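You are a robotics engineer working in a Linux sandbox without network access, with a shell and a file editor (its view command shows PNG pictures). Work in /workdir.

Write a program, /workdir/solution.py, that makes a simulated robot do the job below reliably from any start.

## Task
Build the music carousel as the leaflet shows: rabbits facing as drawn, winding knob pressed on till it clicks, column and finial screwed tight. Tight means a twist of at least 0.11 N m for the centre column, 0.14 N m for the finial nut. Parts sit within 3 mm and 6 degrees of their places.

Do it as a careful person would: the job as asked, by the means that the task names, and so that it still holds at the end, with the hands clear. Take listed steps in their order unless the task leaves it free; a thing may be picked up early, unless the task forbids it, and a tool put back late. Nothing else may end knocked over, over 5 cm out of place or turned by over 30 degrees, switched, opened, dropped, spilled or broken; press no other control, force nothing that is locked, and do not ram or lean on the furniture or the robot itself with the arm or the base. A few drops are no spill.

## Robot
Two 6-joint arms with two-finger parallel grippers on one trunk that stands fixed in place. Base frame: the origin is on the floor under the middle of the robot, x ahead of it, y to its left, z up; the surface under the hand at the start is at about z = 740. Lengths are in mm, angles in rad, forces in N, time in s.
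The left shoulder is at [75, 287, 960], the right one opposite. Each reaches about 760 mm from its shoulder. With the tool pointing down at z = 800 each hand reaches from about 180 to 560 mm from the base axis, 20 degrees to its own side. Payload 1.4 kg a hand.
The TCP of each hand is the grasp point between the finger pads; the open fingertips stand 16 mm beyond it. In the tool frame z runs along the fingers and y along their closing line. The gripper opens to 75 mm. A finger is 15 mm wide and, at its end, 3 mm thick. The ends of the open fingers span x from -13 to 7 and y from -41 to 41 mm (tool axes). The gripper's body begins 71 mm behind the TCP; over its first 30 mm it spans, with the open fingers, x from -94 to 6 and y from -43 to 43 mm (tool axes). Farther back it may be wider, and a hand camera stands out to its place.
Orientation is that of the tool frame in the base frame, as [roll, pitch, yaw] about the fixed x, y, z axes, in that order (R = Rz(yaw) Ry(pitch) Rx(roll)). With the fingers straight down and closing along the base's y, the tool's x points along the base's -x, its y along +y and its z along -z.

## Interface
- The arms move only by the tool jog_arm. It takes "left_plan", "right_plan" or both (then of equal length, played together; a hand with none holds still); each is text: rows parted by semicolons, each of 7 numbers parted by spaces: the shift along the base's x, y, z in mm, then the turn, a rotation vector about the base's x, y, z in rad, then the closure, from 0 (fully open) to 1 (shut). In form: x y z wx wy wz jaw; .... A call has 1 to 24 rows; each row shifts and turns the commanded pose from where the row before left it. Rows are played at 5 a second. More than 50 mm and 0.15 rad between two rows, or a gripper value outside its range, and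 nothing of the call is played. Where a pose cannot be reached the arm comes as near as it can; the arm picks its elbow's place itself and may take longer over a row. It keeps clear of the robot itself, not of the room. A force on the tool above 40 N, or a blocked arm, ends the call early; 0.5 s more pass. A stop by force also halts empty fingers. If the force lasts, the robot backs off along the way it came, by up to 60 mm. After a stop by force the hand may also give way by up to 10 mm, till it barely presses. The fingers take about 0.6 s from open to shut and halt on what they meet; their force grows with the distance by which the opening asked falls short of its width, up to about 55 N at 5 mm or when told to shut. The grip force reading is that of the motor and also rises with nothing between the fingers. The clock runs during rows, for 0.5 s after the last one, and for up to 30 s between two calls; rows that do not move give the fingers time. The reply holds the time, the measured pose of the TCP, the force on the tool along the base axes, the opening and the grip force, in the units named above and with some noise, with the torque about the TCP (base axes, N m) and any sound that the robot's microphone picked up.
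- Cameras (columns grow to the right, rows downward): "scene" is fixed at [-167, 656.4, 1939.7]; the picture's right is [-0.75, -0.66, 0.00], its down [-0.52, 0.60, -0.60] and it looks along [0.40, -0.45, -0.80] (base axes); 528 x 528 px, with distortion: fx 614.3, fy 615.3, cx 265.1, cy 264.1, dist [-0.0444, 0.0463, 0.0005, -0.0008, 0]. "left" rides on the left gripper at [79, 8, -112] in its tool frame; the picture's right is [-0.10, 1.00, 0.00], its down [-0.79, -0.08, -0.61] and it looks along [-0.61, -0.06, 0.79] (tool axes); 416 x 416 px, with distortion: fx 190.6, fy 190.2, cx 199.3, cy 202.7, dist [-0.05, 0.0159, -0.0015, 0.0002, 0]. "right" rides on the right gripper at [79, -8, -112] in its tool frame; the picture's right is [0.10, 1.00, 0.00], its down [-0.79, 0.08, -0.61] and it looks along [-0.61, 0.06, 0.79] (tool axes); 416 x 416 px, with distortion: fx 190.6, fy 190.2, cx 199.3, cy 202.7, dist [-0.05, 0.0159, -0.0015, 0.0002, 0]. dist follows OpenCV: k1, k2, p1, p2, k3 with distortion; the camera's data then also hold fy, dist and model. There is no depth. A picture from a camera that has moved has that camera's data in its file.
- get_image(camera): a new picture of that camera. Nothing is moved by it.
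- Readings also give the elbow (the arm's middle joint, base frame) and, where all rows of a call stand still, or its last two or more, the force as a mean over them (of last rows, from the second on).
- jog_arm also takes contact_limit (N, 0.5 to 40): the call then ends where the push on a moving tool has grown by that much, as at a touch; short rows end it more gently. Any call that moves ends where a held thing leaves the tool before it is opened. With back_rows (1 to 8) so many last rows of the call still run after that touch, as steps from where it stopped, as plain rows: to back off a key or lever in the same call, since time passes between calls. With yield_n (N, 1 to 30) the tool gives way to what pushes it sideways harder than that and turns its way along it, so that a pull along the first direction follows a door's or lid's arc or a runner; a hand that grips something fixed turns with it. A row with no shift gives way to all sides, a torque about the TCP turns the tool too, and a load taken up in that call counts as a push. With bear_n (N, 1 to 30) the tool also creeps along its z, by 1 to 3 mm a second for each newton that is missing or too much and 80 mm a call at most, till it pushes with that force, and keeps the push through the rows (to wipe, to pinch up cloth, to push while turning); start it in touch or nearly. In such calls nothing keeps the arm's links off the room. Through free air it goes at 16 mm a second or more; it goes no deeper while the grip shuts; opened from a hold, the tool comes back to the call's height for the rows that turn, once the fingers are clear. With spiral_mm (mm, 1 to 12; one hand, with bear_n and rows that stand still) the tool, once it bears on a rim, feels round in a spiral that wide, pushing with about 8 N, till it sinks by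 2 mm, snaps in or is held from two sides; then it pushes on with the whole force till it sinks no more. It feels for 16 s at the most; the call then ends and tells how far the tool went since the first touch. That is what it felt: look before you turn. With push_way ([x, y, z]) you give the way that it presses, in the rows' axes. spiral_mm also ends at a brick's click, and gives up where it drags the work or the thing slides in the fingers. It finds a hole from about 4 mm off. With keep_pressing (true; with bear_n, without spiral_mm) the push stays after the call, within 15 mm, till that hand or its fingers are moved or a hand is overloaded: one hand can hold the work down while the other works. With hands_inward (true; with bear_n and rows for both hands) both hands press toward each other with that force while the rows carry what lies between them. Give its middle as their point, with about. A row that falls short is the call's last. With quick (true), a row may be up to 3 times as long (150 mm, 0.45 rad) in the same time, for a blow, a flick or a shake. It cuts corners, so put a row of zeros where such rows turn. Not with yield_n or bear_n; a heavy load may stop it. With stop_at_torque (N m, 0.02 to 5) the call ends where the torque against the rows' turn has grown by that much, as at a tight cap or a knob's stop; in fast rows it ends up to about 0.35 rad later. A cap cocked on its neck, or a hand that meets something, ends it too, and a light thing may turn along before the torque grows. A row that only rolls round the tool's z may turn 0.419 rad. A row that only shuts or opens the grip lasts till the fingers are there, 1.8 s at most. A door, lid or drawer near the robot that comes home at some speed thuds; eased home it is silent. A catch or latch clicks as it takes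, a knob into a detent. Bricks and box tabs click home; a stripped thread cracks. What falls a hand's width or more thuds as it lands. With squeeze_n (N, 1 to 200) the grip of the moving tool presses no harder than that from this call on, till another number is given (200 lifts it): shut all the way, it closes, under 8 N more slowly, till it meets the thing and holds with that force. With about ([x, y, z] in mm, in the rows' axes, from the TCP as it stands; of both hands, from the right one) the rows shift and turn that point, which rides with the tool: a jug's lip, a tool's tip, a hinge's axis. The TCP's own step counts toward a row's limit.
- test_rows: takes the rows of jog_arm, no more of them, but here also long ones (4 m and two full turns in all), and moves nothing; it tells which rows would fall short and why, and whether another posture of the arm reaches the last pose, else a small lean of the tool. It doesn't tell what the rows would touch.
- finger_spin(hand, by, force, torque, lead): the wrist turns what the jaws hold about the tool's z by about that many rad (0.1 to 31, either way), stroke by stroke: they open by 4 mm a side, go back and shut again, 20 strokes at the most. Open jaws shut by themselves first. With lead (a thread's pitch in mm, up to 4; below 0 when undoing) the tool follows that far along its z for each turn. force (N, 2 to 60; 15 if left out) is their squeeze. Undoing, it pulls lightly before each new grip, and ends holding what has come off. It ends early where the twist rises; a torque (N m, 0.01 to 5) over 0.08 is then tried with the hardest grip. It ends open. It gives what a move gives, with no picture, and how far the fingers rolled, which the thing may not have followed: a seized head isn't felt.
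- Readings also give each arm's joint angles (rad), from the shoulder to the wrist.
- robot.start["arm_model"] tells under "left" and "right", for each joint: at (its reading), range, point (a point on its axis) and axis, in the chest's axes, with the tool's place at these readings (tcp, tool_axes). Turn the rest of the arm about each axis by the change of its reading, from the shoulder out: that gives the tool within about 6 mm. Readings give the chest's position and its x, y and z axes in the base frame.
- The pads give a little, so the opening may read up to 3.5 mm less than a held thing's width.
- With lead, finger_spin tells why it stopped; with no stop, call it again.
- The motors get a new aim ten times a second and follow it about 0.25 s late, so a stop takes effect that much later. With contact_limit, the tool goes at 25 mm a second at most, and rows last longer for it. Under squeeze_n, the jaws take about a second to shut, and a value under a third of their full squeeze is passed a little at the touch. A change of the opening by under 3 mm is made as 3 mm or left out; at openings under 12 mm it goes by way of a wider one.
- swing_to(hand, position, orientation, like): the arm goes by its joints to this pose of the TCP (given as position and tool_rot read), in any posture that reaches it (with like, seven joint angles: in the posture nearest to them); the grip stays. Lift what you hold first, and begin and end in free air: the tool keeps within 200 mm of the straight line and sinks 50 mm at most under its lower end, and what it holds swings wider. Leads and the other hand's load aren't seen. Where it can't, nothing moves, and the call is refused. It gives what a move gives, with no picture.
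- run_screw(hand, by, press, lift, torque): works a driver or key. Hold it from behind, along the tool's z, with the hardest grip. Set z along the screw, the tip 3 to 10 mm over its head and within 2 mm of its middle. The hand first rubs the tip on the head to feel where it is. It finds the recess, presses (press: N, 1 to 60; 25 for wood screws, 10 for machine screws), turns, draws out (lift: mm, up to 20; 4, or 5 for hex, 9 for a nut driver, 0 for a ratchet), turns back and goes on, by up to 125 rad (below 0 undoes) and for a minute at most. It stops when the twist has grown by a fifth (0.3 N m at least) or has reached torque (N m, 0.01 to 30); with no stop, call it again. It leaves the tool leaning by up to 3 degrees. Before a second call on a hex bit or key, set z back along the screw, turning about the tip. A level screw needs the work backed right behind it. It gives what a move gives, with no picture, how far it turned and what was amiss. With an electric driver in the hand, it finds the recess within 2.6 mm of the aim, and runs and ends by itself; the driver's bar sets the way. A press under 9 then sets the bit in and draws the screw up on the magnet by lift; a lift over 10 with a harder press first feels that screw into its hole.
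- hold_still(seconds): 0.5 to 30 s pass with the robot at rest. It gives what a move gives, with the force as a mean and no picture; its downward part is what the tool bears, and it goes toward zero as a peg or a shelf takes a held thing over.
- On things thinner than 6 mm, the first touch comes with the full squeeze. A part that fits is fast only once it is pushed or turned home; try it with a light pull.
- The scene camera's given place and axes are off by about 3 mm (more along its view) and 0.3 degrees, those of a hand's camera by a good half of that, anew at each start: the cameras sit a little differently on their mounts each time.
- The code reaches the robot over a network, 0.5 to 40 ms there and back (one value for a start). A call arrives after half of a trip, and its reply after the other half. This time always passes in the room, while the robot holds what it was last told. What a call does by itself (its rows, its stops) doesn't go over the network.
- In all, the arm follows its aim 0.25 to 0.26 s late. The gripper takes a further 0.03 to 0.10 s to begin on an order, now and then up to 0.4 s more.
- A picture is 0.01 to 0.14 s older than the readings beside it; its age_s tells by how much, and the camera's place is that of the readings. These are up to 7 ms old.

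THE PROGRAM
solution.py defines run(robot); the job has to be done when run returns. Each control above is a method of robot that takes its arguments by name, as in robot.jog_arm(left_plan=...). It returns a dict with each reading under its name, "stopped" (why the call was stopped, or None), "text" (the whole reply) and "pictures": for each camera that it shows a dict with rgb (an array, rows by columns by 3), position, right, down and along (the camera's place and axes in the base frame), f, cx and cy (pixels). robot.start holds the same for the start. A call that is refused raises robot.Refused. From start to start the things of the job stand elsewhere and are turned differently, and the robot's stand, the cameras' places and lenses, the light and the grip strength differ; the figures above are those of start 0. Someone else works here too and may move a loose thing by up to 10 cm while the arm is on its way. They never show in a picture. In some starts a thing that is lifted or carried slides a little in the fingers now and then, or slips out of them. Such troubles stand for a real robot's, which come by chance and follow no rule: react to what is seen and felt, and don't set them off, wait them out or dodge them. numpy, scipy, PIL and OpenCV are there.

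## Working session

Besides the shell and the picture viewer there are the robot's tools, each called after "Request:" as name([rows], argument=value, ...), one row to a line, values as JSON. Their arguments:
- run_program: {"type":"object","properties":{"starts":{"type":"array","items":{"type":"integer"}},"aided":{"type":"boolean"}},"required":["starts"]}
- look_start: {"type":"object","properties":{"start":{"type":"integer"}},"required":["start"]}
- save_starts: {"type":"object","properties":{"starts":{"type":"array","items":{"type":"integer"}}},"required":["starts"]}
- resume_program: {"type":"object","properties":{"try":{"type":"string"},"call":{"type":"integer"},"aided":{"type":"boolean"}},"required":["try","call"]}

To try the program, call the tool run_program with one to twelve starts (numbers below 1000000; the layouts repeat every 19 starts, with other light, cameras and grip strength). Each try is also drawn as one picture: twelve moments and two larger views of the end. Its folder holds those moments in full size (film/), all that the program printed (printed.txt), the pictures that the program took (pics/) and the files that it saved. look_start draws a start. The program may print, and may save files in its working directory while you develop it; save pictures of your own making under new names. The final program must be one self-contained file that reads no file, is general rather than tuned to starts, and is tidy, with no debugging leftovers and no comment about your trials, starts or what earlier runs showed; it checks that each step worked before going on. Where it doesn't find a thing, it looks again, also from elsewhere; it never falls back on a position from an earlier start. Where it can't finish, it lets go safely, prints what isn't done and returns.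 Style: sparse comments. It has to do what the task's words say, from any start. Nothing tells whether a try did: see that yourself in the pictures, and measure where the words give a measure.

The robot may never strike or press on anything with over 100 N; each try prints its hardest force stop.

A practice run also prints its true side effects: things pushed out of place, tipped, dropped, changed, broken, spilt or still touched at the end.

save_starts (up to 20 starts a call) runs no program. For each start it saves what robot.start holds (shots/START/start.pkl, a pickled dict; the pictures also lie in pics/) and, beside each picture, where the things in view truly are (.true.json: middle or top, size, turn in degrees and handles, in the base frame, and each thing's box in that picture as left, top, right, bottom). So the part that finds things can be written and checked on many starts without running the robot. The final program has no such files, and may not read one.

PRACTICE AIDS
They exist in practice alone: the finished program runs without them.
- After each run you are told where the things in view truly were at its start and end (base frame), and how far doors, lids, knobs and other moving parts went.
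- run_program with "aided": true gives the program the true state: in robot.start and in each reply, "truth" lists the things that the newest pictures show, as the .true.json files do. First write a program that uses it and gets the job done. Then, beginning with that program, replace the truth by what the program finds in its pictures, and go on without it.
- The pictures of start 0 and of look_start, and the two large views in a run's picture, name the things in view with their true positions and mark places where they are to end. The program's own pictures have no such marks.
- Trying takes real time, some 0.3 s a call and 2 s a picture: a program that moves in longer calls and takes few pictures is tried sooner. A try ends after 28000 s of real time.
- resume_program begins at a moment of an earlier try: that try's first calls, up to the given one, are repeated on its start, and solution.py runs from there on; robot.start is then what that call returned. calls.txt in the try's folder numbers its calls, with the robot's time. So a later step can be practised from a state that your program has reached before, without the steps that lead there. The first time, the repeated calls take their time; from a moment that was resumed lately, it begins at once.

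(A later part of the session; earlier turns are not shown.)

```bash
cd /workdir; ls -la . dev runs; wc -l dev/*.py
```

```text
.:
total 48
drwxr-xr-x  9 agent agent 4096 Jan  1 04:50 .
drwxr-xr-x 22 root  root  4096 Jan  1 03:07 ..
drwxr-xr-x  2 agent agent 4096 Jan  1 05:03 dev
drwxr-xr-x  2 agent agent 4096 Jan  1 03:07 pics
drwxr-xr-x  7 agent agent 4096 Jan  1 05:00 runs
drwxr-xr-x 21 agent agent 4096 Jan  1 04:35 shots
-rw-r--r--  1 agent agent 4564 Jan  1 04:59 solution.py
drwxr-xr-x  3 agent agent 4096 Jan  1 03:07 start0
drwxr-xr-x  2 agent agent 4096 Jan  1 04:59 sv
drwxr-xr-x  2 agent agent 4096 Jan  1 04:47 v

dev:
total 108
drwxr-xr-x 2 agent agent  4096 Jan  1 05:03 .
drwxr-xr-x 9 agent agent  4096 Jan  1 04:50 ..
-rw-r--r-- 1 agent agent  3522 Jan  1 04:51 ba.py
-rw-r--r-- 1 agent agent  6543 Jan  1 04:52 ba1.pkl
-rw-r--r-- 1 agent agent  8110 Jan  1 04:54 ba2.pkl
-rw-r--r-- 1 agent agent  7716 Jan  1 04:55 ba3.pkl
-rw-r--r-- 1 agent agent  2659 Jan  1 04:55 base0.py
-rw-r--r-- 1 agent agent   827 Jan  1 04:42 cam0.py
-rw-r--r-- 1 agent agent   546 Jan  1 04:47 crop.py
-rw-r--r-- 1 agent agent 17710 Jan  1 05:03 kin.pkl
-rw-r--r-- 1 agent agent   813 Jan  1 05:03 lib0.py
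-rw-r--r-- 1 agent agent   521 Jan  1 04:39 mont.py
-rw-r--r-- 1 agent agent  1341 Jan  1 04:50 p0_head.py
-rw-r--r-- 1 agent agent  5580 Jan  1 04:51 p1_shape.py
-rw-r--r-- 1 agent agent  6699 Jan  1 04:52 p3_view.py
-rw-r--r-- 1 agent agent  2588 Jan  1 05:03 p4_kin.py
-rw-r--r-- 1 agent agent  5303 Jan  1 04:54 pm.py

runs:
total 28
drwxr-xr-x 7 agent agent 4096 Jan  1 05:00 .
drwxr-xr-x 9 agent agent 4096 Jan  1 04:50 ..
drwxr-xr-x 3 agent agent 4096 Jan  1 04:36 002_start3
drwxr-xr-x 4 agent agent 4096 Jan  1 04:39 003_start3
drwxr-xr-x 4 agent agent 4096 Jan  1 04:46 004_start8
drwxr-xr-x 4 agent agent 4096 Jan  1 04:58 005_start8
drwxr-xr-x 4 agent agent 4096 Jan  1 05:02 006_start8
   60 dev/ba.py
   50 dev/base0.py
   15 dev/cam0.py
   11 dev/crop.py
   14 dev/lib0.py
   13 dev/mont.py
   64 dev/p0_head.py
  110 dev/p1_shape.py
  131 dev/p3_view.py
   67 dev/p4_kin.py
   58 dev/pm.py
  593 total
```

```bash
cd /workdir/dev; cat p0_head.py p1_shape.py p3_view.py p4_kin.py
```

```text
"""Builds the music carousel of the leaflet, guided by models fitted to the pictures."""
import cv2
import numpy as np
from scipy.spatial import ConvexHull
from scipy.spatial.transform import Rotation

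TABLE = 740.0
DEG = np.pi / 180


# ---------------------------------------------------------------- poses

def rot(v):
    return cv2.Rodrigues(np.array(v, float))[0]


def rotvec(R):
    return Rotation.from_matrix(R).as_rotvec()


def pose(R, p):
    T = np.eye(4)
    T[:3, :3], T[:3, 3] = R, p
    return T


def at(x=0.0, y=0.0, z=0.0, yaw=0.0):
    return pose(rot([0, 0, yaw]), [x, y, z])


def inv(T):
    return pose(T[:3, :3].T, -T[:3, :3].T @ T[:3, 3])


def apply(T, P):
    return np.asarray(P, float) @ T[:3, :3].T + T[:3, 3]


def yaw_of(T):
    return np.arctan2(T[1, 0] - T[0, 1], T[0, 0] + T[1, 1])


def wrap(a, period=2 * np.pi):
    return (a + period / 2) % period - period / 2


def nudged(T, d):
    """T shifted by d[:3] and turned by d[3:] about its own origin, in the outer axes."""
    return pose(rot(d[3:]) @ T[:3, :3], T[:3, 3] + d[:3])


def gap(A, B):
    """The nudge that takes B to A."""
    return np.r_[A[:3, 3] - B[:3, 3], rotvec(A[:3, :3] @ B[:3, :3].T)]


def norm(v):
    return float(np.linalg.norm(v))


def unit(v):
    return v / np.maximum(np.linalg.norm(v, axis=-1, keepdims=True), 1e-9)


# ---------------------------------------------------------------- shapes

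class Shape:
    """A rigid thing made of turned profiles and convex blocks."""

    def __init__(self):
        self.cones, self.hulls, self.circles, self.lines = [], [], [], []
        self.corners = []

    def turned(self, colour, profile, x=0.0, y=0.0, creases=None):
        """Profile points (r, z) run up the outside and inward over the top."""
        for a, b in zip(profile, profile[1:]):
            self.cones.append((x, y, *a, *b, *colour))
        for i, (r, z) in enumerate(profile):
            if r > 0 and (creases is None or i in creases):
                self.circles.append((x, y, r, z))
            self.corners += [(x - r, y - r, z), (x + r, y + r, z)]
        return self

    def tube(self, colour, outer, inner, z0, z1, x=0.0, y=0.0):
        self.turned(colour, [(outer, z0), (outer, z1), (inner, z1)], x, y)
        if inner:
            self.turned(np.multiply(colour, 0.35), [(inner, z1), (inner, z0), (0, z0 + 0.01)], x, y, creases=())
        return self

    def block(self, colour, points, edges=True):
        P = np.array(points, float)
        planes = ConvexHull(P).equations
        planes = planes[np.sort(np.unique(planes.round(3) + 0.0, axis=0, return_index=True)[1])]
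        self.hulls.append((planes, colour))
        on = (np.abs(P @ planes[:, :3].T + planes[:, 3]) < 0.02).astype(int)
        if edges:
            self.lines += [(P[i], P[j]) for i, j in zip(*np.nonzero(np.triu(on @ on.T >= 2, 1)))]
        self.corners += list(P)
        return self

    def box(self, colour, a, b, z0, z1, T=np.eye(4), edges=True):
        corners = [(x, y, z) for x in (-a / 2, a / 2) for y in (-b / 2, b / 2) for z in (z0, z1)]
        return self.block(colour, apply(T, corners), edges)

    def frame(self, colour, a, b, wall, z0, z1, T=np.eye(4)):
        """Four walls round an opening of a by b."""
        for s in (-1, 1):
            self.box(colour, a + 2 * wall, wall, z0, z1, T @ at(0, s * (b + wall) / 2), False)
            self.box(colour, wall, b, z0, z1, T @ at(s * (a + wall) / 2), False)
        for w in (0, wall):
            ring = [(sx * (a / 2 + w), sy * (b / 2 + w)) for sx, sy in ((-1, -1), (1, -1), (1, 1), (-1, 1))]
            for p, q in zip(ring, ring[1:] + ring[:1]):
                for line in ([(*p, z0), (*q, z0)], [(*p, z1), (*q, z1)], [(*p, z0), (*p, z1)]):
                    self.lines.append(tuple(apply(T, line)))
        return self

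    def ball(self):
        lo, hi = np.min(self.corners, 0), np.max(self.corners, 0)
        return (lo + hi) / 2, norm(hi - lo) / 2

    def edges(self, eye, step):
        """Points and tangents along the creases and along the outline as seen from eye."""
        lines = list(self.lines)
        for x, y, r0, z0, r1, z1, *_ in self.cones:
            if abs(z1 - z0) > 0.5:
                c = (r0 + (r1 - r0) * (eye[2] - z0) / (z1 - z0)) / (np.hypot(eye[0] - x, eye[1] - y) + 1e-9)
                for s in (-1, 1) if abs(c) < 1 else ():
                    a = np.arctan2(eye[1] - y, eye[0] - x) + s * np.arccos(c)
                    u, o = np.array([np.cos(a), np.sin(a), 0]), np.array([x, y, 0])
                    lines.append((o + r0 * u + [0, 0, z0], o + r1 * u + [0, 0, z1]))
        P, T = [], []
        for p, q in lines:
            n = int(norm(q - p) / step + 0.613)
            P.append(p + (q - p) * ((np.arange(n) + 0.5) / max(n, 1))[:, None])
            T.append(np.tile(unit(q - p), (n, 1)))
        for x, y, r, z in self.circles:
            n = int(2 * np.pi * r / step) + 3
            a = np.arange(n) * 2 * np.pi / n
            P.append(np.c_[x + r * np.cos(a), y + r * np.sin(a), np.full(n, z)])
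            T.append(np.c_[-np.sin(a), np.cos(a), np.zeros(n)])
        return np.vstack(P), np.vstack(T)

    def cast(self, eye, D):
        """Distance, normal and colour where the rays from eye along D first meet the shape."""
        far, N, C = np.full(len(D), np.inf), np.zeros((len(D), 3)), np.zeros((len(D), 3))
        for x, y, r0, z0, r1, z1, *colour in self.cones:
            ox, oy = eye[0] - x, eye[1] - y
            if abs(z1 - z0) < 0.05:
                t = (z0 - eye[2]) / (D[:, 2] + 1e-12)
                r = np.hypot(ox + t * D[:, 0], oy + t * D[:, 1])
                ok = (r >= min(r0, r1)) & (r <= max(r0, r1))
            else:
                k = (r1 - r0) / (z1 - z0)
                re = r0 + k * (eye[2] - z0)
                a = D[:, 0] ** 2 + D[:, 1] ** 2 - (k * D[:, 2]) ** 2 + 1e-12
                b = ox * D[:, 0] + oy * D[:, 1] - re * k * D[:, 2]
                disc = b * b - a * (ox * ox + oy * oy - re * re)
                t = (-b - np.sign(z1 - z0) * np.sqrt(np.abs(disc))) / a
                z = eye[2] + t * D[:, 2]
                ok = (disc > 0) & (z >= min(z0, z1)) & (z <= max(z0, z1))
            i = np.nonzero(ok & (t > 0) & (t < far))[0]
            if len(i):
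                radial = unit(np.c_[ox + t[i] * D[i, 0], oy + t[i] * D[i, 1]])
                far[i], N[i], C[i] = t[i], unit(np.c_[radial * (z1 - z0), np.full(len(i), r0 - r1)]), colour
        for planes, colour in self.hulls:
            toward = D @ planes[:, :3].T + 1e-12
            t = -(planes[:, :3] @ eye + planes[:, 3]) / toward
            enter = np.where(toward < 0, t, -np.inf)
            t_in = enter.max(1)
            i = np.nonzero((t_in < np.where(toward > 0, t, np.inf).min(1)) & (t_in > 0) & (t_in < far))[0]
            far[i], N[i], C[i] = t_in[i], planes[enter[i].argmax(1), :3], colour
        return far, N, C


# ---------------------------------------------------------------- pictures

OPPONENT = np.array([[1 / 3, 1 / 3, 1 / 3], [1.5, -1.5, 0], [0.7, 0.7, -1.4]])
UNKNOWN = -2


def sample(image, uv):
    flat = np.asarray(uv, np.float32).reshape(-1, 2)
    padded = np.resize(flat, (len(flat) // 1024 + 1, 1024, 2))
    got = cv2.remap(image, padded, None, cv2.INTER_LINEAR, borderMode=cv2.BORDER_REPLICATE)
    return got.reshape(-1, 3)[:len(flat)].reshape(*np.shape(uv)[:-1], 3)


class View:
    """A picture with its lens and its colour gradients."""

    def __init__(self, picture, smooth=0.7):
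        self.rgb = np.asarray(picture["rgb"], np.float32)
        self.size = np.array(self.rgb.shape[1::-1])
        self.f = np.array([picture["f"], picture.get("fy", picture["f"])])
        self.c = np.array([picture["cx"], picture["cy"]])
        self.dist = np.array(picture.get("dist", np.zeros(5)), float)
        u, _, vt = np.linalg.svd(np.array([picture[k] for k in ("right", "down", "along")], float).T)
        self.given = pose(u @ vt, picture["position"])
        self.mean = cv2.GaussianBlur(self.rgb, (0, 0), 2.5) + 14
        self.fine, self.wide = self.gradients(smooth), self.gradients(1.6)

    def gradients(self, sigma):
        soft = cv2.GaussianBlur(self.rgb, (0, 0), sigma)
        return [cv2.Scharr(soft, cv2.CV_32F, dx, 1 - dx, scale=1 / 32) for dx in (1, 0)]

    def project(self, P):
        """Pixels of points in the camera's frame."""
        x, y = np.moveaxis(np.clip(P[..., :2] / np.maximum(P[..., 2:], 1e-3), -1.8, 1.8), -1, 0)
        k1, k2, p1, p2, k3 = self.dist
        r2 = x * x + y * y
        s = 1 + r2 * (k1 + r2 * (k2 + r2 * k3))
        return self.c + self.f * np.stack([x * s + 2 * p1 * x * y + p2 * (r2 + 2 * x * x),
                                           y * s + 2 * p2 * x * y + p1 * (r2 + 2 * y * y)], -1)

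    def rays(self, uv):
        P = np.c_[(uv - self.c) / self.f, np.ones(len(uv))]
        for _ in range(6):
            P[:, :2] += (uv - self.project(P)) / self.f
        return unit(P)

    def inside(self, uv, margin=4):
        return np.all((uv > margin) & (uv < self.size - 1 - margin), -1)

    def across(self, gradients, uv, e):
        """How well the colour step at uv, across each edge of e, agrees with the expected one."""
        g = sample(gradients[0], uv) * e.normal[:, :1] + sample(gradients[1], uv) * e.normal[:, 1:]
        return (g / sample(self.mean, e.uv if gradients is self.fine else uv)) @ OPPONENT.T


def trace(items, camera, D):
    """Distance, shaded colour and item index for rays D (camera's frame); items are (shape, pose) pairs."""
    eye, D = camera[:3, 3], D @ camera[:3, :3].T
    far = np.where(D[:, 2] < -0.02, (TABLE - eye[2]) / np.minimum(D[:, 2], -0.02), 1e5)
    colour, up = np.tile(np.array(PINE, float), (len(D), 1)), np.ones(len(D))
    who = np.full(len(D), -1)
    for k, (shape, T) in enumerate(items):
        middle, radius = shape.ball()
        o = apply(T, middle) - eye
        i = np.nonzero(o @ o - np.maximum(D @ o, 0) ** 2 < radius ** 2)[0]
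        if len(i):
            t, N, C = shape.cast(apply(inv(T), eye), D[i] @ T[:3, :3])
            near = t < far[i] + 0.01
            i = i[near]
            far[i], colour[i], up[i], who[i] = t[near], C[near], N[near] @ T[2, :3], k
    return far, colour * (0.66 + 0.34 * up[:, None]), who


class Edges:
    """The edge points of the wanted items that a camera should see, with the colour step across each."""

    def __init__(self, view, camera, items, wanted, spacing=2.5):
        parts = []
        for k in wanted:
            shape, T = items[k]
            eye = apply(inv(T), camera[:3, 3])
            step = spacing * max(norm(eye - shape.ball()[0]), 100) / view.f[0]
            P, tangent = shape.edges(eye, step)
            C = inv(camera) @ T
            parts.append(np.c_[np.full(len(P), k), np.arange(len(P)), np.full(len(P), step), P, apply(C, P),
                               apply(C, P + 0.1 * tangent)])
        A = np.vstack(parts)
        A = A[(A[:, 8] > 20) & view.inside(view.project(A[:, 6:9]))]
        uv = view.project(A[:, 6:9])
        along = view.project(A[:, 9:12]) - uv
        distance = np.linalg.norm(A[:, 6:9], axis=1)
        normal = unit(along)[:, ::-1] * [1, -1]
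        offsets = np.array([0.25, 1.0, -1.0, 3.0, -3.0, -0.25])[:, None, None]
        far, colour, who = trace(items, camera, view.rays((uv + offsets * normal).reshape(-1, 2)))
        far, colour, who = far.reshape(6, -1), colour.reshape(6, -1, 3), who.reshape(6, -1)
        step = (colour[1] - colour[2]) / ((colour[1] + colour[2]) / 2 + 14) @ OPPONENT.T
        size = np.linalg.norm(step, axis=1)
        own = who == A[:, 0]
        covered = ((far < distance - 4) & ~own & (who >= 0)).any(0)
        keep = (np.maximum(far[0], far[5]) > distance - 1) & ~covered & (size > 0.15) & (own[1] | own[2])
        keep &= np.linalg.norm(along, axis=1) > 0.03 * view.f[0] / distance
        rival = sum(np.linalg.norm((colour[a] - colour[b]) / (colour[a] + 14) @ OPPONENT.T, axis=1)
                    for a, b in ((1, 3), (2, 4)))
        self.item, self.index, self.step = A[keep, 0].astype(int), A[keep, 1].astype(int), A[keep, 2]
        self.point, self.uv, self.normal = A[keep, 3:6], uv[keep], normal[keep]
        self.way, self.size = unit(step[keep]), size[keep]
        self.trust = (np.minimum(size / 0.6, 1) / (1 + 1.5 * rival / np.maximum(size, 0.1)))[keep]

    def agreement(self, g):
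        along = (g * self.way).sum(-1)
        return along - 0.4 * np.sqrt(np.maximum((g * g).sum(-1) - along ** 2, 0))

    def score(self, view, uv):
        """From 0 to 1 for each point: whether its edge shows at uv."""
        s = self.agreement(view.across(view.wide, uv, self))
        return np.clip(s / (0.03 + 0.09 * self.size), -0.3, 1) * view.inside(uv, 1)

    def match(self, view, uv, reach):
        """The offset along each normal from uv to the edge in the picture, and its weight."""
        d = np.arange(-reach - 0.5, reach + 0.6, 0.5)
        g = view.across(view.fine, uv + d[:, None, None] * self.normal, self)
        s, a = self.agreement(g), (g * self.way).sum(-1)
        peak = (a[1:-1] >= a[:-2]) & (a[1:-1] > a[2:])
        merit = peak * np.maximum(s[1:-1], 0) * np.exp(-0.7 * (d[1:-1, None] / reach) ** 2)
        k, i = merit.argmax(0) + 1, np.arange(len(uv))
        curve = np.minimum(a[k - 1, i] - 2 * a[k, i] + a[k + 1, i], -1e-9)
        offset = d[k] + np.clip(0.25 * (a[k - 1, i] - a[k + 1, i]) / curve, -0.3, 0.3)
        strength = np.clip((s[k, i] - 0.012) / (0.02 + 0.08 * self.size), 0, 1)
        return offset, self.trust * strength * (merit[k - 1, i] > 0)


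# ---------------------------------------------------------------- arm geometry

SIDE = {"left": -1, "right": 1}
FOREARM = np.hypot(245, 60)
LOW = np.array([-2.58, -1.53, 0.25, -1.53, -1.53, -2.06])
HIGH = np.array([2.58, 2.05, 3.05, 1.53, 1.53, 2.06])
STIFFNESS = np.array([80.0, 80, 80, 10, 10, 10]) * 1000
MASSES = (0.0, 1.47, 0.98, 0.47, 0.40, 0.75)


def tool_axes(yaw, tilt):
    """Fingers down, leaning forward by tilt, the camera behind them."""
    return rot([0, 0, yaw]) @ rot([0, np.pi - tilt, 0])


def chain(hand, q):
    """The tool's pose, and the joints' points and axes."""
    p, R = np.array([60, -300 * SIDE[hand], 960.0]), np.eye(3)
    points, axes = [], []
    for angle, k, link in zip(q, (2, 1, 1, 1, 0, 2),
                              ([20, 0, 0], [0, 0, 264], [-60, 0, 245], [0, 0, 74], [0, 0, 0], [44, 0, 166.3])):
        points.append(p)
        axes.append(R[:, k])
        R = R @ rot(np.eye(3)[k] * angle)
        p = p + R @ link
    return pose(R, p), np.array(points), np.array(axes)


def forward(hand, q):
    return chain(hand, q)[0]


def jacobian(hand, q, point=None):
    T, points, axes = chain(hand, q)
    return np.vstack([np.cross(axes, (T[:3, 3] if point is None else point) - points).T, axes.T])


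def joints(hand, T):
    """Joint angles for a tool pose; the arm is stretched toward a pose that it can't reach."""
    c = apply(T, [-44, 0, -166.3]) - [60, -300 * SIDE[hand], 960]
    heading = np.arctan2(c[1], c[0])
    M = rot([0, 0, -heading]) @ T[:3, :3]
    pitch = np.arctan2(M[0, 2], M[2, 2]) % (2 * np.pi)
    r, h = np.hypot(c[0], c[1]) - 20 - 74 * np.sin(pitch), c[2] - 74 * np.cos(pitch)
    bend = np.arccos(np.clip((r * r + h * h - 264 ** 2 - FOREARM ** 2) / (2 * 264 * FOREARM), -1, 1))
    shoulder = np.arctan2(r, h) - np.arctan2(FOREARM * np.sin(bend), 264 + FOREARM * np.cos(bend))
    elbow = bend + np.arctan2(60, 245)
    M = rot([0, -pitch, 0]) @ M
    sway = np.arctan2(-M[1, 2], M[2, 2])
    M = rot([-sway, 0, 0]) @ M
    return np.array([heading, shoulder, elbow, pitch - shoulder - elbow, sway, np.arctan2(M[1, 0], M[0, 0])])


def slack(hand, T):
    """How far the nearest joint is from its end."""
    q = joints(hand, T)
    return min((q - LOW).min(), (HIGH - q).min())


def weight_torques(hand, q):
    T, points, axes = chain(hand, q)
    ends = np.vstack([points, apply(T, [-44, 0, -20])])
    middles = (ends[:-1] + ends[1:]) / 2
    return np.array([sum(axes[j] @ np.cross(middles[k] - points[j], [0, 0, -0.00981 * MASSES[k]])
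                         for k in range(j, 6)) for j in range(6)])
```

```bash
cd /workdir/dev; cat pm.py lib0.py base0.py ba.py
```

```text
# parametric models for measuring
PINE=(205,172,118); WALNUT=(92,62,48); BRASS=(190,138,35); GREEN=(135,190,115); BLUE=(100,120,135); MAPLE=(185,145,85)
PINK=(200,105,130); WHITE=(215,210,195); STEEL=(140,135,125); FIR=(38,95,48); DARK=(45,44,40); BARK=(60,42,30); AMBER=(215,148,30)
D0=dict(ch=38,cw=8,cf=6,sx=20,sy=0,sr=4,shr=7,shz=19,sz=90,px=-27.5,py=-16,pr=2.5,phr=5,phz=19,pz=34,fx=-59,fy=-27,fa=44,fb=36,fw=2.5,fz=10,
 mh=18,mx=0,my=0,mpr=10,mpz0=18,mpz=23,mr=3,mz=57,
 g1r=19.5,g1t=4,g1h=8,g1i=3.2,g1z=15,g2r=26,g2t=4,g2h=9,g2i=4.7,g2z=15,
 d0=5,d1=10,dhx=20,dhy=0,dhr=13,dhi=4.7,dhz=22,t1x=-65,t1y=22,t2x=-58,t2y=55,tr=7,ti=4.5,tz=18,kx=-59,ky=-27,kr=4,
 tt=5,thr=11,thi=4.7,thz=18,rr=33,ra=28,rb=12,rw=2.5,rz=11,pp=45,ppr=7.5,ppi=5,ppz=15,
 nr=11,nz0=14,nz=17,nr1=8.5, er0=11.5,ez0=14,er1=11.5,ez1=24,er2=9,ez2=37,er3=4,ez3=46,etr=3.5,
 ha=7.5,hi=5.5,hz=8,ta=7,tai=5,taz=7,ca=14,cai=11.5,caz=8,rha=29,rhb=13,rhw=2.5,rhz=5,
 cr=10,cz=70,csr=3.5,csz=92, ur=11,uz0=11,uz=26,ur1=1.5,
 yr=59.5,yz0=8,yz1=26,yh=9,yi=4.5,yz=35,
 A=320,B=300,mw=4,mrim=9,mch=1.2,
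 mvx=110,mvy=-110,g1x=35,g1y=-105,g2x=-50,g2y=-100,dkx=-54,dky=55,e1x=106,e1y=15,e2x=106,e2y=85,knx=-120,kny=-105,
 ttx=-95,tty=70,cnx=50,cny=70,rbx=-125,rby=-50,plx=-125,ply=-115,clx=120,cly=-115,fnx=125,fny=-15,
 lx=485,ly=16,la=-89,rx=466,ry=-651,ra_=-88,cx=448,cy=-321,cyaw=-74)
def models(d):
    g=type('G',(),d); S={}
    s=Shape().frame(WALNUT,190-2*g.cw,150-2*g.cw,g.cw,0,g.ch).box(WALNUT,190-2*g.cw,150-2*g.cw,0,g.cf,edges=True)
    s.turned(BRASS,[(g.shr,g.cf),(g.shr,g.shz),(g.sr,g.shz),(g.sr,g.sz-1.5),(g.sr-1.5,g.sz),(0,g.sz)],g.sx,g.sy)
    s.turned(BRASS,[(g.phr,g.cf),(g.phr,g.phz),(g.pr,g.phz),(g.pr,g.pz-1),(g.pr-1,g.pz),(0,g.pz)],g.px,g.py)
    s.frame(MAPLE,g.fa,g.fb,g.fw,g.cf,g.fz,at(g.fx,g.fy)); S['case']=s
    S['movement']=Shape().box(STEEL,g.ma,g.mb,0,g.mh).tube(BRASS,g.mpr,0,g.mpz0,g.mpz,g.mx,g.my).turned((170,160,145),[(g.mr,g.mpz),(g.mr,g.mz-1),(g.mr-1,g.mz),(0,g.mz)],g.mx,g.my)
    S['small']=Shape().turned(WHITE,[(g.g1r,0),(g.g1r,g.g1t),(g.g1h,g.g1t)]).tube(WHITE,g.g1h,g.g1i,g.g1t,g.g1z)
    S['large']=Shape().turned(AMBER,[(g.g2r,0),(g.g2r,g.g2t),(g.g2h,g.g2t)]).tube(AMBER,g.g2h,g.g2i,g.g2t,g.g2z)
    S['deck']=Shape().box(GREEN,190,150,g.d0,g.d1).tube(MAPLE,g.dhr,g.dhi,g.d1,g.dhz,g.dhx,g.dhy).tube(BARK,g.tr,g.ti,g.d1,g.tz,g.t1x,g.t1y).tube(BARK,g.tr,g.ti,g.d1,g.tz,g.t2x,g.t2y).turned((30,40,25),[(g.kr,g.d1+.02),(0,g.d1+.02)],g.kx,g.ky)
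    s=Shape().turned((150,85,85),[(56,0),(56,g.tt)]).turned(MAPLE,[(56,g.tt),(g.thr,g.tt)],creases=()).tube(MAPLE,g.thr,g.thi,g.tt,g.thz)
    for k in range(4):
        s.frame(PINK,g.ra,g.rb,g.rw,g.tt,g.rz,at(yaw=k*np.pi/2)@at(0,-g.rr)); a=(k+.5)*np.pi/2
        s.tube(BRASS,g.ppr,g.ppi,g.tt,g.ppz,g.pp*np.cos(a),g.pp*np.sin(a))
    S['turntable']=s
    S['knob']=Shape().turned(BRASS,[(g.nr,0),(g.nr,g.nz0),(g.nr1,g.nz),(0,g.nz)])
    S['tree']=Shape().turned(BARK,[(g.etr,0),(g.etr,g.ez0)],creases=()).turned(FIR,[(g.er0-3,g.ez0),(g.er1,g.ez1),(g.er2,g.ez2),(g.er3,g.ez3),(0,49)],creases=(0,))
    S['pole']=Shape().turned(BRASS,[(4,0),(4,67),(3,68),(0,68)],creases=(0,1))
    S['column']=Shape().turned(PINK,[(g.cr,0),(g.cr,g.cz),(g.csr,g.cz)]).turned((140,100,25),[(g.csr,g.cz),(g.csr,g.csz-1),(g.csr-1,g.csz),(0,g.csz)],creases=(1,))
    S['finial']=Shape().turned(BRASS,[(g.ur,0),(g.ur,g.uz0),(g.ur1,g.uz),(0,g.uz)])
    S['canopy']=Shape().turned((210,160,165),[(g.yr,0),(g.yr,g.yz0),(g.yh,g.yz1)]).tube(PINK,g.yh,g.yi,g.yz1,g.yz)
    s=Shape().box((165,125,65),g.bl,g.bw,0,g.bh).box(PINK,9,g.bt+.8,22,30.4,at(-3.8))
    for poly in ([(-12.5,12),(-13,24),(-9,29.5),(2,30),(10.5,24),(10,12)],[(-13,15),(-18,18),(-18,20),(-13,21.5)],[(2,30),(5,33.5),(10.5,35),(14,33.5),(18,29.5),(17.5,26.5),(10.5,24)],[(5,33.5),(2.5,43),(4,45),(9.5,44.5),(10.5,35)]):
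        s.block(WHITE,[(x,y,z) for x,z in poly for y in (-g.bt/2,g.bt/2)])
    S['rabbit']=s
    def tray():
        s=Shape().box(BLUE,g.A-2*g.mw,g.B-2*g.mw,0,5,edges=False)
        for q in (-1,1):
            sec=[(0,0),(0,g.mrim-g.mch),(g.mch,g.mrim),(g.mw-g.mch,g.mrim),(g.mw,g.mrim-g.mch),(g.mw,0)]
            s.block(BLUE,[(e*(g.A/2-14),q*(g.B/2-u),z) for u,z in sec for e in (-1,1)]).block(BLUE,[(q*(g.A/2-u),e*(g.B/2-14),z) for u,z in sec for e in (-1,1)])
        s.lines=[l for l in s.lines if norm(l[0]-l[1])>50]
        return s
    HB=(80,95,108)
    S['trayL']=tray().tube(HB,g.ta,g.tai,5,5+g.taz,g.e1x,g.e1y).tube(HB,g.ta,g.tai,5,5+g.taz,g.e2x,g.e2y)
    s=tray().tube(HB,g.ca,g.cai,5,5+g.caz,g.clx,g.cly)
    for k in range(4): s.tube(HB,g.ha,g.hi,5,5+g.hz,g.plx+55*k,g.ply).frame(HB,g.rha,g.rhb,g.rhw,5,5+g.rhz,at(g.rbx+65*k,g.rby))
    S['trayR']=s
    Lm=at(g.lx,g.ly,740,g.la*DEG); Rm=at(g.rx,g.ry,740,g.ra_*DEG)
    I=[('case',at(g.cx,g.cy,740,g.cyaw*DEG)),('trayL',Lm),('trayR',Rm)]
    for n,x,y in (('movement',g.mvx,g.mvy),('small',g.g1x,g.g1y),('large',g.g2x,g.g2y),('deck',g.dkx,g.dky),('tree',g.e1x,g.e1y),('tree',g.e2x,g.e2y),('knob',g.knx,g.kny)): I.append((n,Lm@at(x,y,5)))
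    for n,x,y in [('turntable',g.ttx,g.tty),('canopy',g.cnx,g.cny),('column',g.clx,g.cly),('finial',g.fnx,g.fny)]+[('rabbit',g.rbx+65*k,g.rby) for k in range(4)]+[('pole',g.plx+55*k,g.ply) for k in range(4)]: I.append((n,Rm@at(x,y,5)))
    return [n for n,_ in I],[(S[n],T) for n,T in I]
import pickle,sys,json,time
for f in ('p0_head','p1_shape','p3_view','p4_kin','pm'): exec(open(f'/workdir/dev/{f}.py').read())
np.set_printoptions(precision=2, suppress=True, linewidth=200)
def overlay(v,e,uv=None,w=None,sc=2,flip=True):
    a=cv2.resize(np.clip(v.rgb,0,255).astype(np.uint8)[:,:,::-1],None,fx=sc,fy=sc,interpolation=cv2.INTER_CUBIC).copy()
    uv=e.uv if uv is None else uv
    for i,p in enumerate(uv):
        x,y=np.round((p+.5)*sc-.5).astype(int)
        if 0<=x<a.shape[1]-1 and 0<=y<a.shape[0]-1: a[y:y+1+(sc>2),x:x+1+(sc>2)]=(255,255,0) if w is None or w[i]>.05 else (0,0,255)
    return a[::-1,::-1].copy() if flip else a
def tile(ims,cols):
    ims=list(ims)
    while len(ims)%cols: ims.append(ims[0]*0)
    return np.vstack([np.hstack(ims[i:i+cols]) for i in range(0,len(ims),cols)])
import time, pickle, os, sys
import numpy as np, cv2
from scipy.spatial.transform import Rotation as Rot
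np.set_printoptions(precision=2, suppress=True, linewidth=200)
def rv(v): return Rot.from_rotvec(v).as_matrix()
def lg(R): return Rot.from_matrix(R).as_rotvec()
DOWN=np.diag([-1.,1,-1])
def tool(yaw,tilt): return rv([0,0,np.radians(yaw)])@rv([0,-np.radians(tilt),0])@DOWN
class A:
    def __init__(s,robot,h):
        s.r=robot; s.h=h; s.last=robot.start; s.p,s.R=s.pose(); s.jaw=0.
    def pose(s):
        return np.array(s.last[s.h+'_position']), Rot.from_euler('xyz',s.last[s.h+'_tool_rot']).as_matrix()
    def go(s,p,R=None,jaw=None,step=40,hold=2,**kw):
        R=s.R if R is None else R
        if jaw is not None: s.jaw=jaw
        d=np.array(p)-s.p; w=lg(R@s.R.T)
        n=int(max(1,np.ceil(np.linalg.norm(d)/step),np.ceil(np.linalg.norm(w)/0.14)))
        rows=[list(d/n)+list(w/n)+[s.jaw]]*n+[[0]*6+[s.jaw]]*hold
        t=time.time()
        s.last=s.r.jog_arm(**{s.h+'_plan':';'.join(' '.join('%.4f'%x for x in r) for r in rows)},**kw)
        s.p=np.array(p,float); s.R=R
        pm,Rm=s.pose()
        print(s.h,'go',s.p,'err',pm-s.p,np.degrees(lg(Rm@R.T)),'F',s.last[s.h+'_contact_force'],'q',s.last[s.h+'_joint angles'],s.last['stopped'],list(s.last.get('pictures',{})),'%.1fs'%(time.time()-t))
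        return s.last
LOG=[]
def snap(robot,cam,last=None):
    t=time.time(); r=robot.get_image(camera=cam); print('img',cam,'%.1fs'%(time.time()-t)); LOG.append(r); return r
def ik(h,p,R):
    sg=1 if h=='right' else -1
    b=np.array([60,-300*sg,960.]); c=np.array(p)-44*R[:,0]-166.3*R[:,2]-b
    a=np.arctan2(c[1],c[0]); Z=rv([0,0,-a]); M=Z@R; z=M[:,2]
    u=np.arctan2(z[0],z[2]); u+=2*np.pi*(u<-1)
    r=np.hypot(c[0],c[1])-20-74*np.sin(u); hh=c[2]-74*np.cos(u)
    D=np.hypot(r,hh); f=np.hypot(245,60); k=(D*D-264**2-f*f)/(2*264*f)
    if abs(k)>1: return None
    e=np.arccos(k); q2=np.arctan2(r,hh)-np.arctan2(f*np.sin(e),264+f*np.cos(e)); q4=e+np.arctan2(60,245); q5=u-q2-q4
    N=rv([0,-u,0])@M; b6=np.arctan2(-N[1,2],N[2,2]); N=rv([-b6,0,0])@N; q7=np.arctan2(N[1,0],N[0,0])
    return np.array([a*sg,q2,0,q4,q5,np.pi/2+b6*sg,q7*sg])
def fk(h,q):
    sg=1 if h=='right' else -1
    R=rv([0,0,q[0]*sg]); p=np.array([60,-300*sg,960.])+R@[20,0,0]
    R=R@rv([0,q[1],0]); p=p+R@[0,0,264]
    R=R@rv([0,q[3],0]); p=p+R@[-60,0,245]
    R=R@rv([0,q[4],0]); p=p+R@[0,0,74]
    R=R@rv([(q[5]-np.pi/2)*sg,0,0])@rv([0,0,q[6]*sg]); return p+R@[44,0,166.3],R
def aim(tg,yaw,tilt,dist,ang):
    R=tool(yaw,tilt); a=np.radians(ang)
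    cam=np.array(tg,float)-dist*R@np.array([-np.sin(a),0,np.cos(a)])
    return cam-R@np.array([79,-8,-112.]),R
exec(open('/workdir/dev/lib0.py').read())
def shift_search(v,e,R=16):
    g=np.arange(-R,R+1,1.5); S=np.stack(np.meshgrid(g,g),-1).reshape(-1,2)
    sc=np.concatenate([(e.score(v,e.uv+S[i:i+100,None])*e.trust).sum(1) for i in range(0,len(S),100)])
    return S[sc.argmax()]
def jac_cam(v,cam,Pw,n):
    J=np.zeros((len(Pw),6)); u0=v.project(apply(inv(cam),Pw))
    for k in range(6):
        d=np.zeros(6); d[k]=1e-2 if k<3 else 1e-4
        J[:,k]=((v.project(apply(inv(nudged(cam,d)),Pw))-u0)*n).sum(1)/d[k]
    return J
def world(e,items):
    P=np.zeros_like(e.point)
    for k in np.unique(e.item): m=e.item==k; P[m]=apply(items[k][1],e.point[m])
    return P
def maskw(v,uv): return 1. if v.mask is None else ~v.mask[np.clip(uv[:,1].round().astype(int),0,415),np.clip(uv[:,0].round().astype(int),0,415)]
def fitcam(v,cam,items,reaches=(8,6,4,3),prior=None):
    for reach in reaches:
        e=Edges(v,cam,items,range(len(items))); off,w=e.match(v,e.uv,reach); w=w*maskw(v,e.uv)
        J=jac_cam(v,cam,world(e,items),e.normal); x=np.zeros(6); Pr=np.diag(1/np.array([4,4,4,.03,.03,.03])**2); x0=gap(v.given if prior is None else prior,cam)
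        for it in range(6):
            r=off-J@x; ww=w/(1+(r/(reach*.3))**2)
            x=np.linalg.solve(J.T@(J*ww[:,None])+Pr,J.T@(ww*off)+Pr@x0)
        cam=nudged(cam,x)
    return cam
def ba(views,cams,D,free,reach,models=models,sig=3.):
    names,items=models(D); alt=[]
    for k in free:
        d=dict(D); d[k]+=1e-3; alt.append(models(d)[1])
    nf=len(free); H=np.zeros((nf+6*len(views),)*2); rows=[]
    for vi,(v,cam) in enumerate(zip(views,cams)):
        e=Edges(v,cam,items,range(len(items))); off,w=e.match(v,e.uv,reach); w=w*maskw(v,e.uv)
        Pw=world(e,items); J=np.zeros((len(w),nf+6)); J[:,nf:]=jac_cam(v,cam,Pw,e.normal); ci=inv(cam)
        for k in np.unique(e.item):
            m=e.item==k; s0,T0=items[k]; P0=None
            for j in range(nf):
                s,T=alt[j][k]
                same=np.array_equal(T,T0) and s.cones==s0.cones and np.array_equal(s.corners,s0.corners)
                if same: continue
                P=s.edges(apply(inv(T),cam[:3,3]),e.step[m][0])[0]
                if P0 is None: P0=s0.edges(apply(inv(T0),cam[:3,3]),e.step[m][0])[0]
                if P.shape!=P0.shape or np.abs(P-P0).max()>.1: continue
                J[m,j]=((v.project(apply(ci@T,P[e.index[m]]))-e.uv[m])*e.normal[m]).sum(1)/1e-3
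        rows.append((J,off,w,np.r_[np.arange(nf),nf+6*vi+np.arange(6)],gap(v.given,cam)))
    x=np.zeros(len(H))
    for it in range(6):
        H[:]=0; b=np.zeros(len(H)); H[np.arange(nf),np.arange(nf)]=1/sig**2*10; rs=[]
        for J,off,w,ix,x0 in rows:
            r=off-J@x[ix]; ww=w/(1+(r/(reach*.25))**2)/.5**2; H[np.ix_(ix,ix)]+=J.T@(J*ww[:,None]); b[ix]+=J.T@(ww*off)
            Pr=1/np.array([6,6,6,.05,.05,.05])**2; H[ix[nf:],ix[nf:]]+=Pr; b[ix[nf:]]+=Pr*x0; rs.append(np.median(np.abs(r[w>.2])))
        x=np.linalg.solve(H,b)
    D=dict(D)
    for j,k in enumerate(free): D[k]+=x[j]
    return [nudged(c,x[nf+6*i:nf+6*i+6]) for i,c in enumerate(cams)],D,np.array(rs),np.sqrt(np.diag(np.linalg.inv(H))[:nf])
def survey():
    L=pickle.load(open('/workdir/runs/004_start8/log.pkl','rb'))[15:]
    views=[View(r['pictures']['right']) for r in L]
    g=np.percentile([v.rgb.max(2) for v in views],90,axis=0); m=cv2.dilate((g<85).astype(np.uint8),np.ones((7,7)))>0; m[260:]|=m[260:].cumsum(1).astype(bool)&m[260:,::-1].cumsum(1)[:,::-1].astype(bool)
    for v in views: v.mask=m
    return L,views
```

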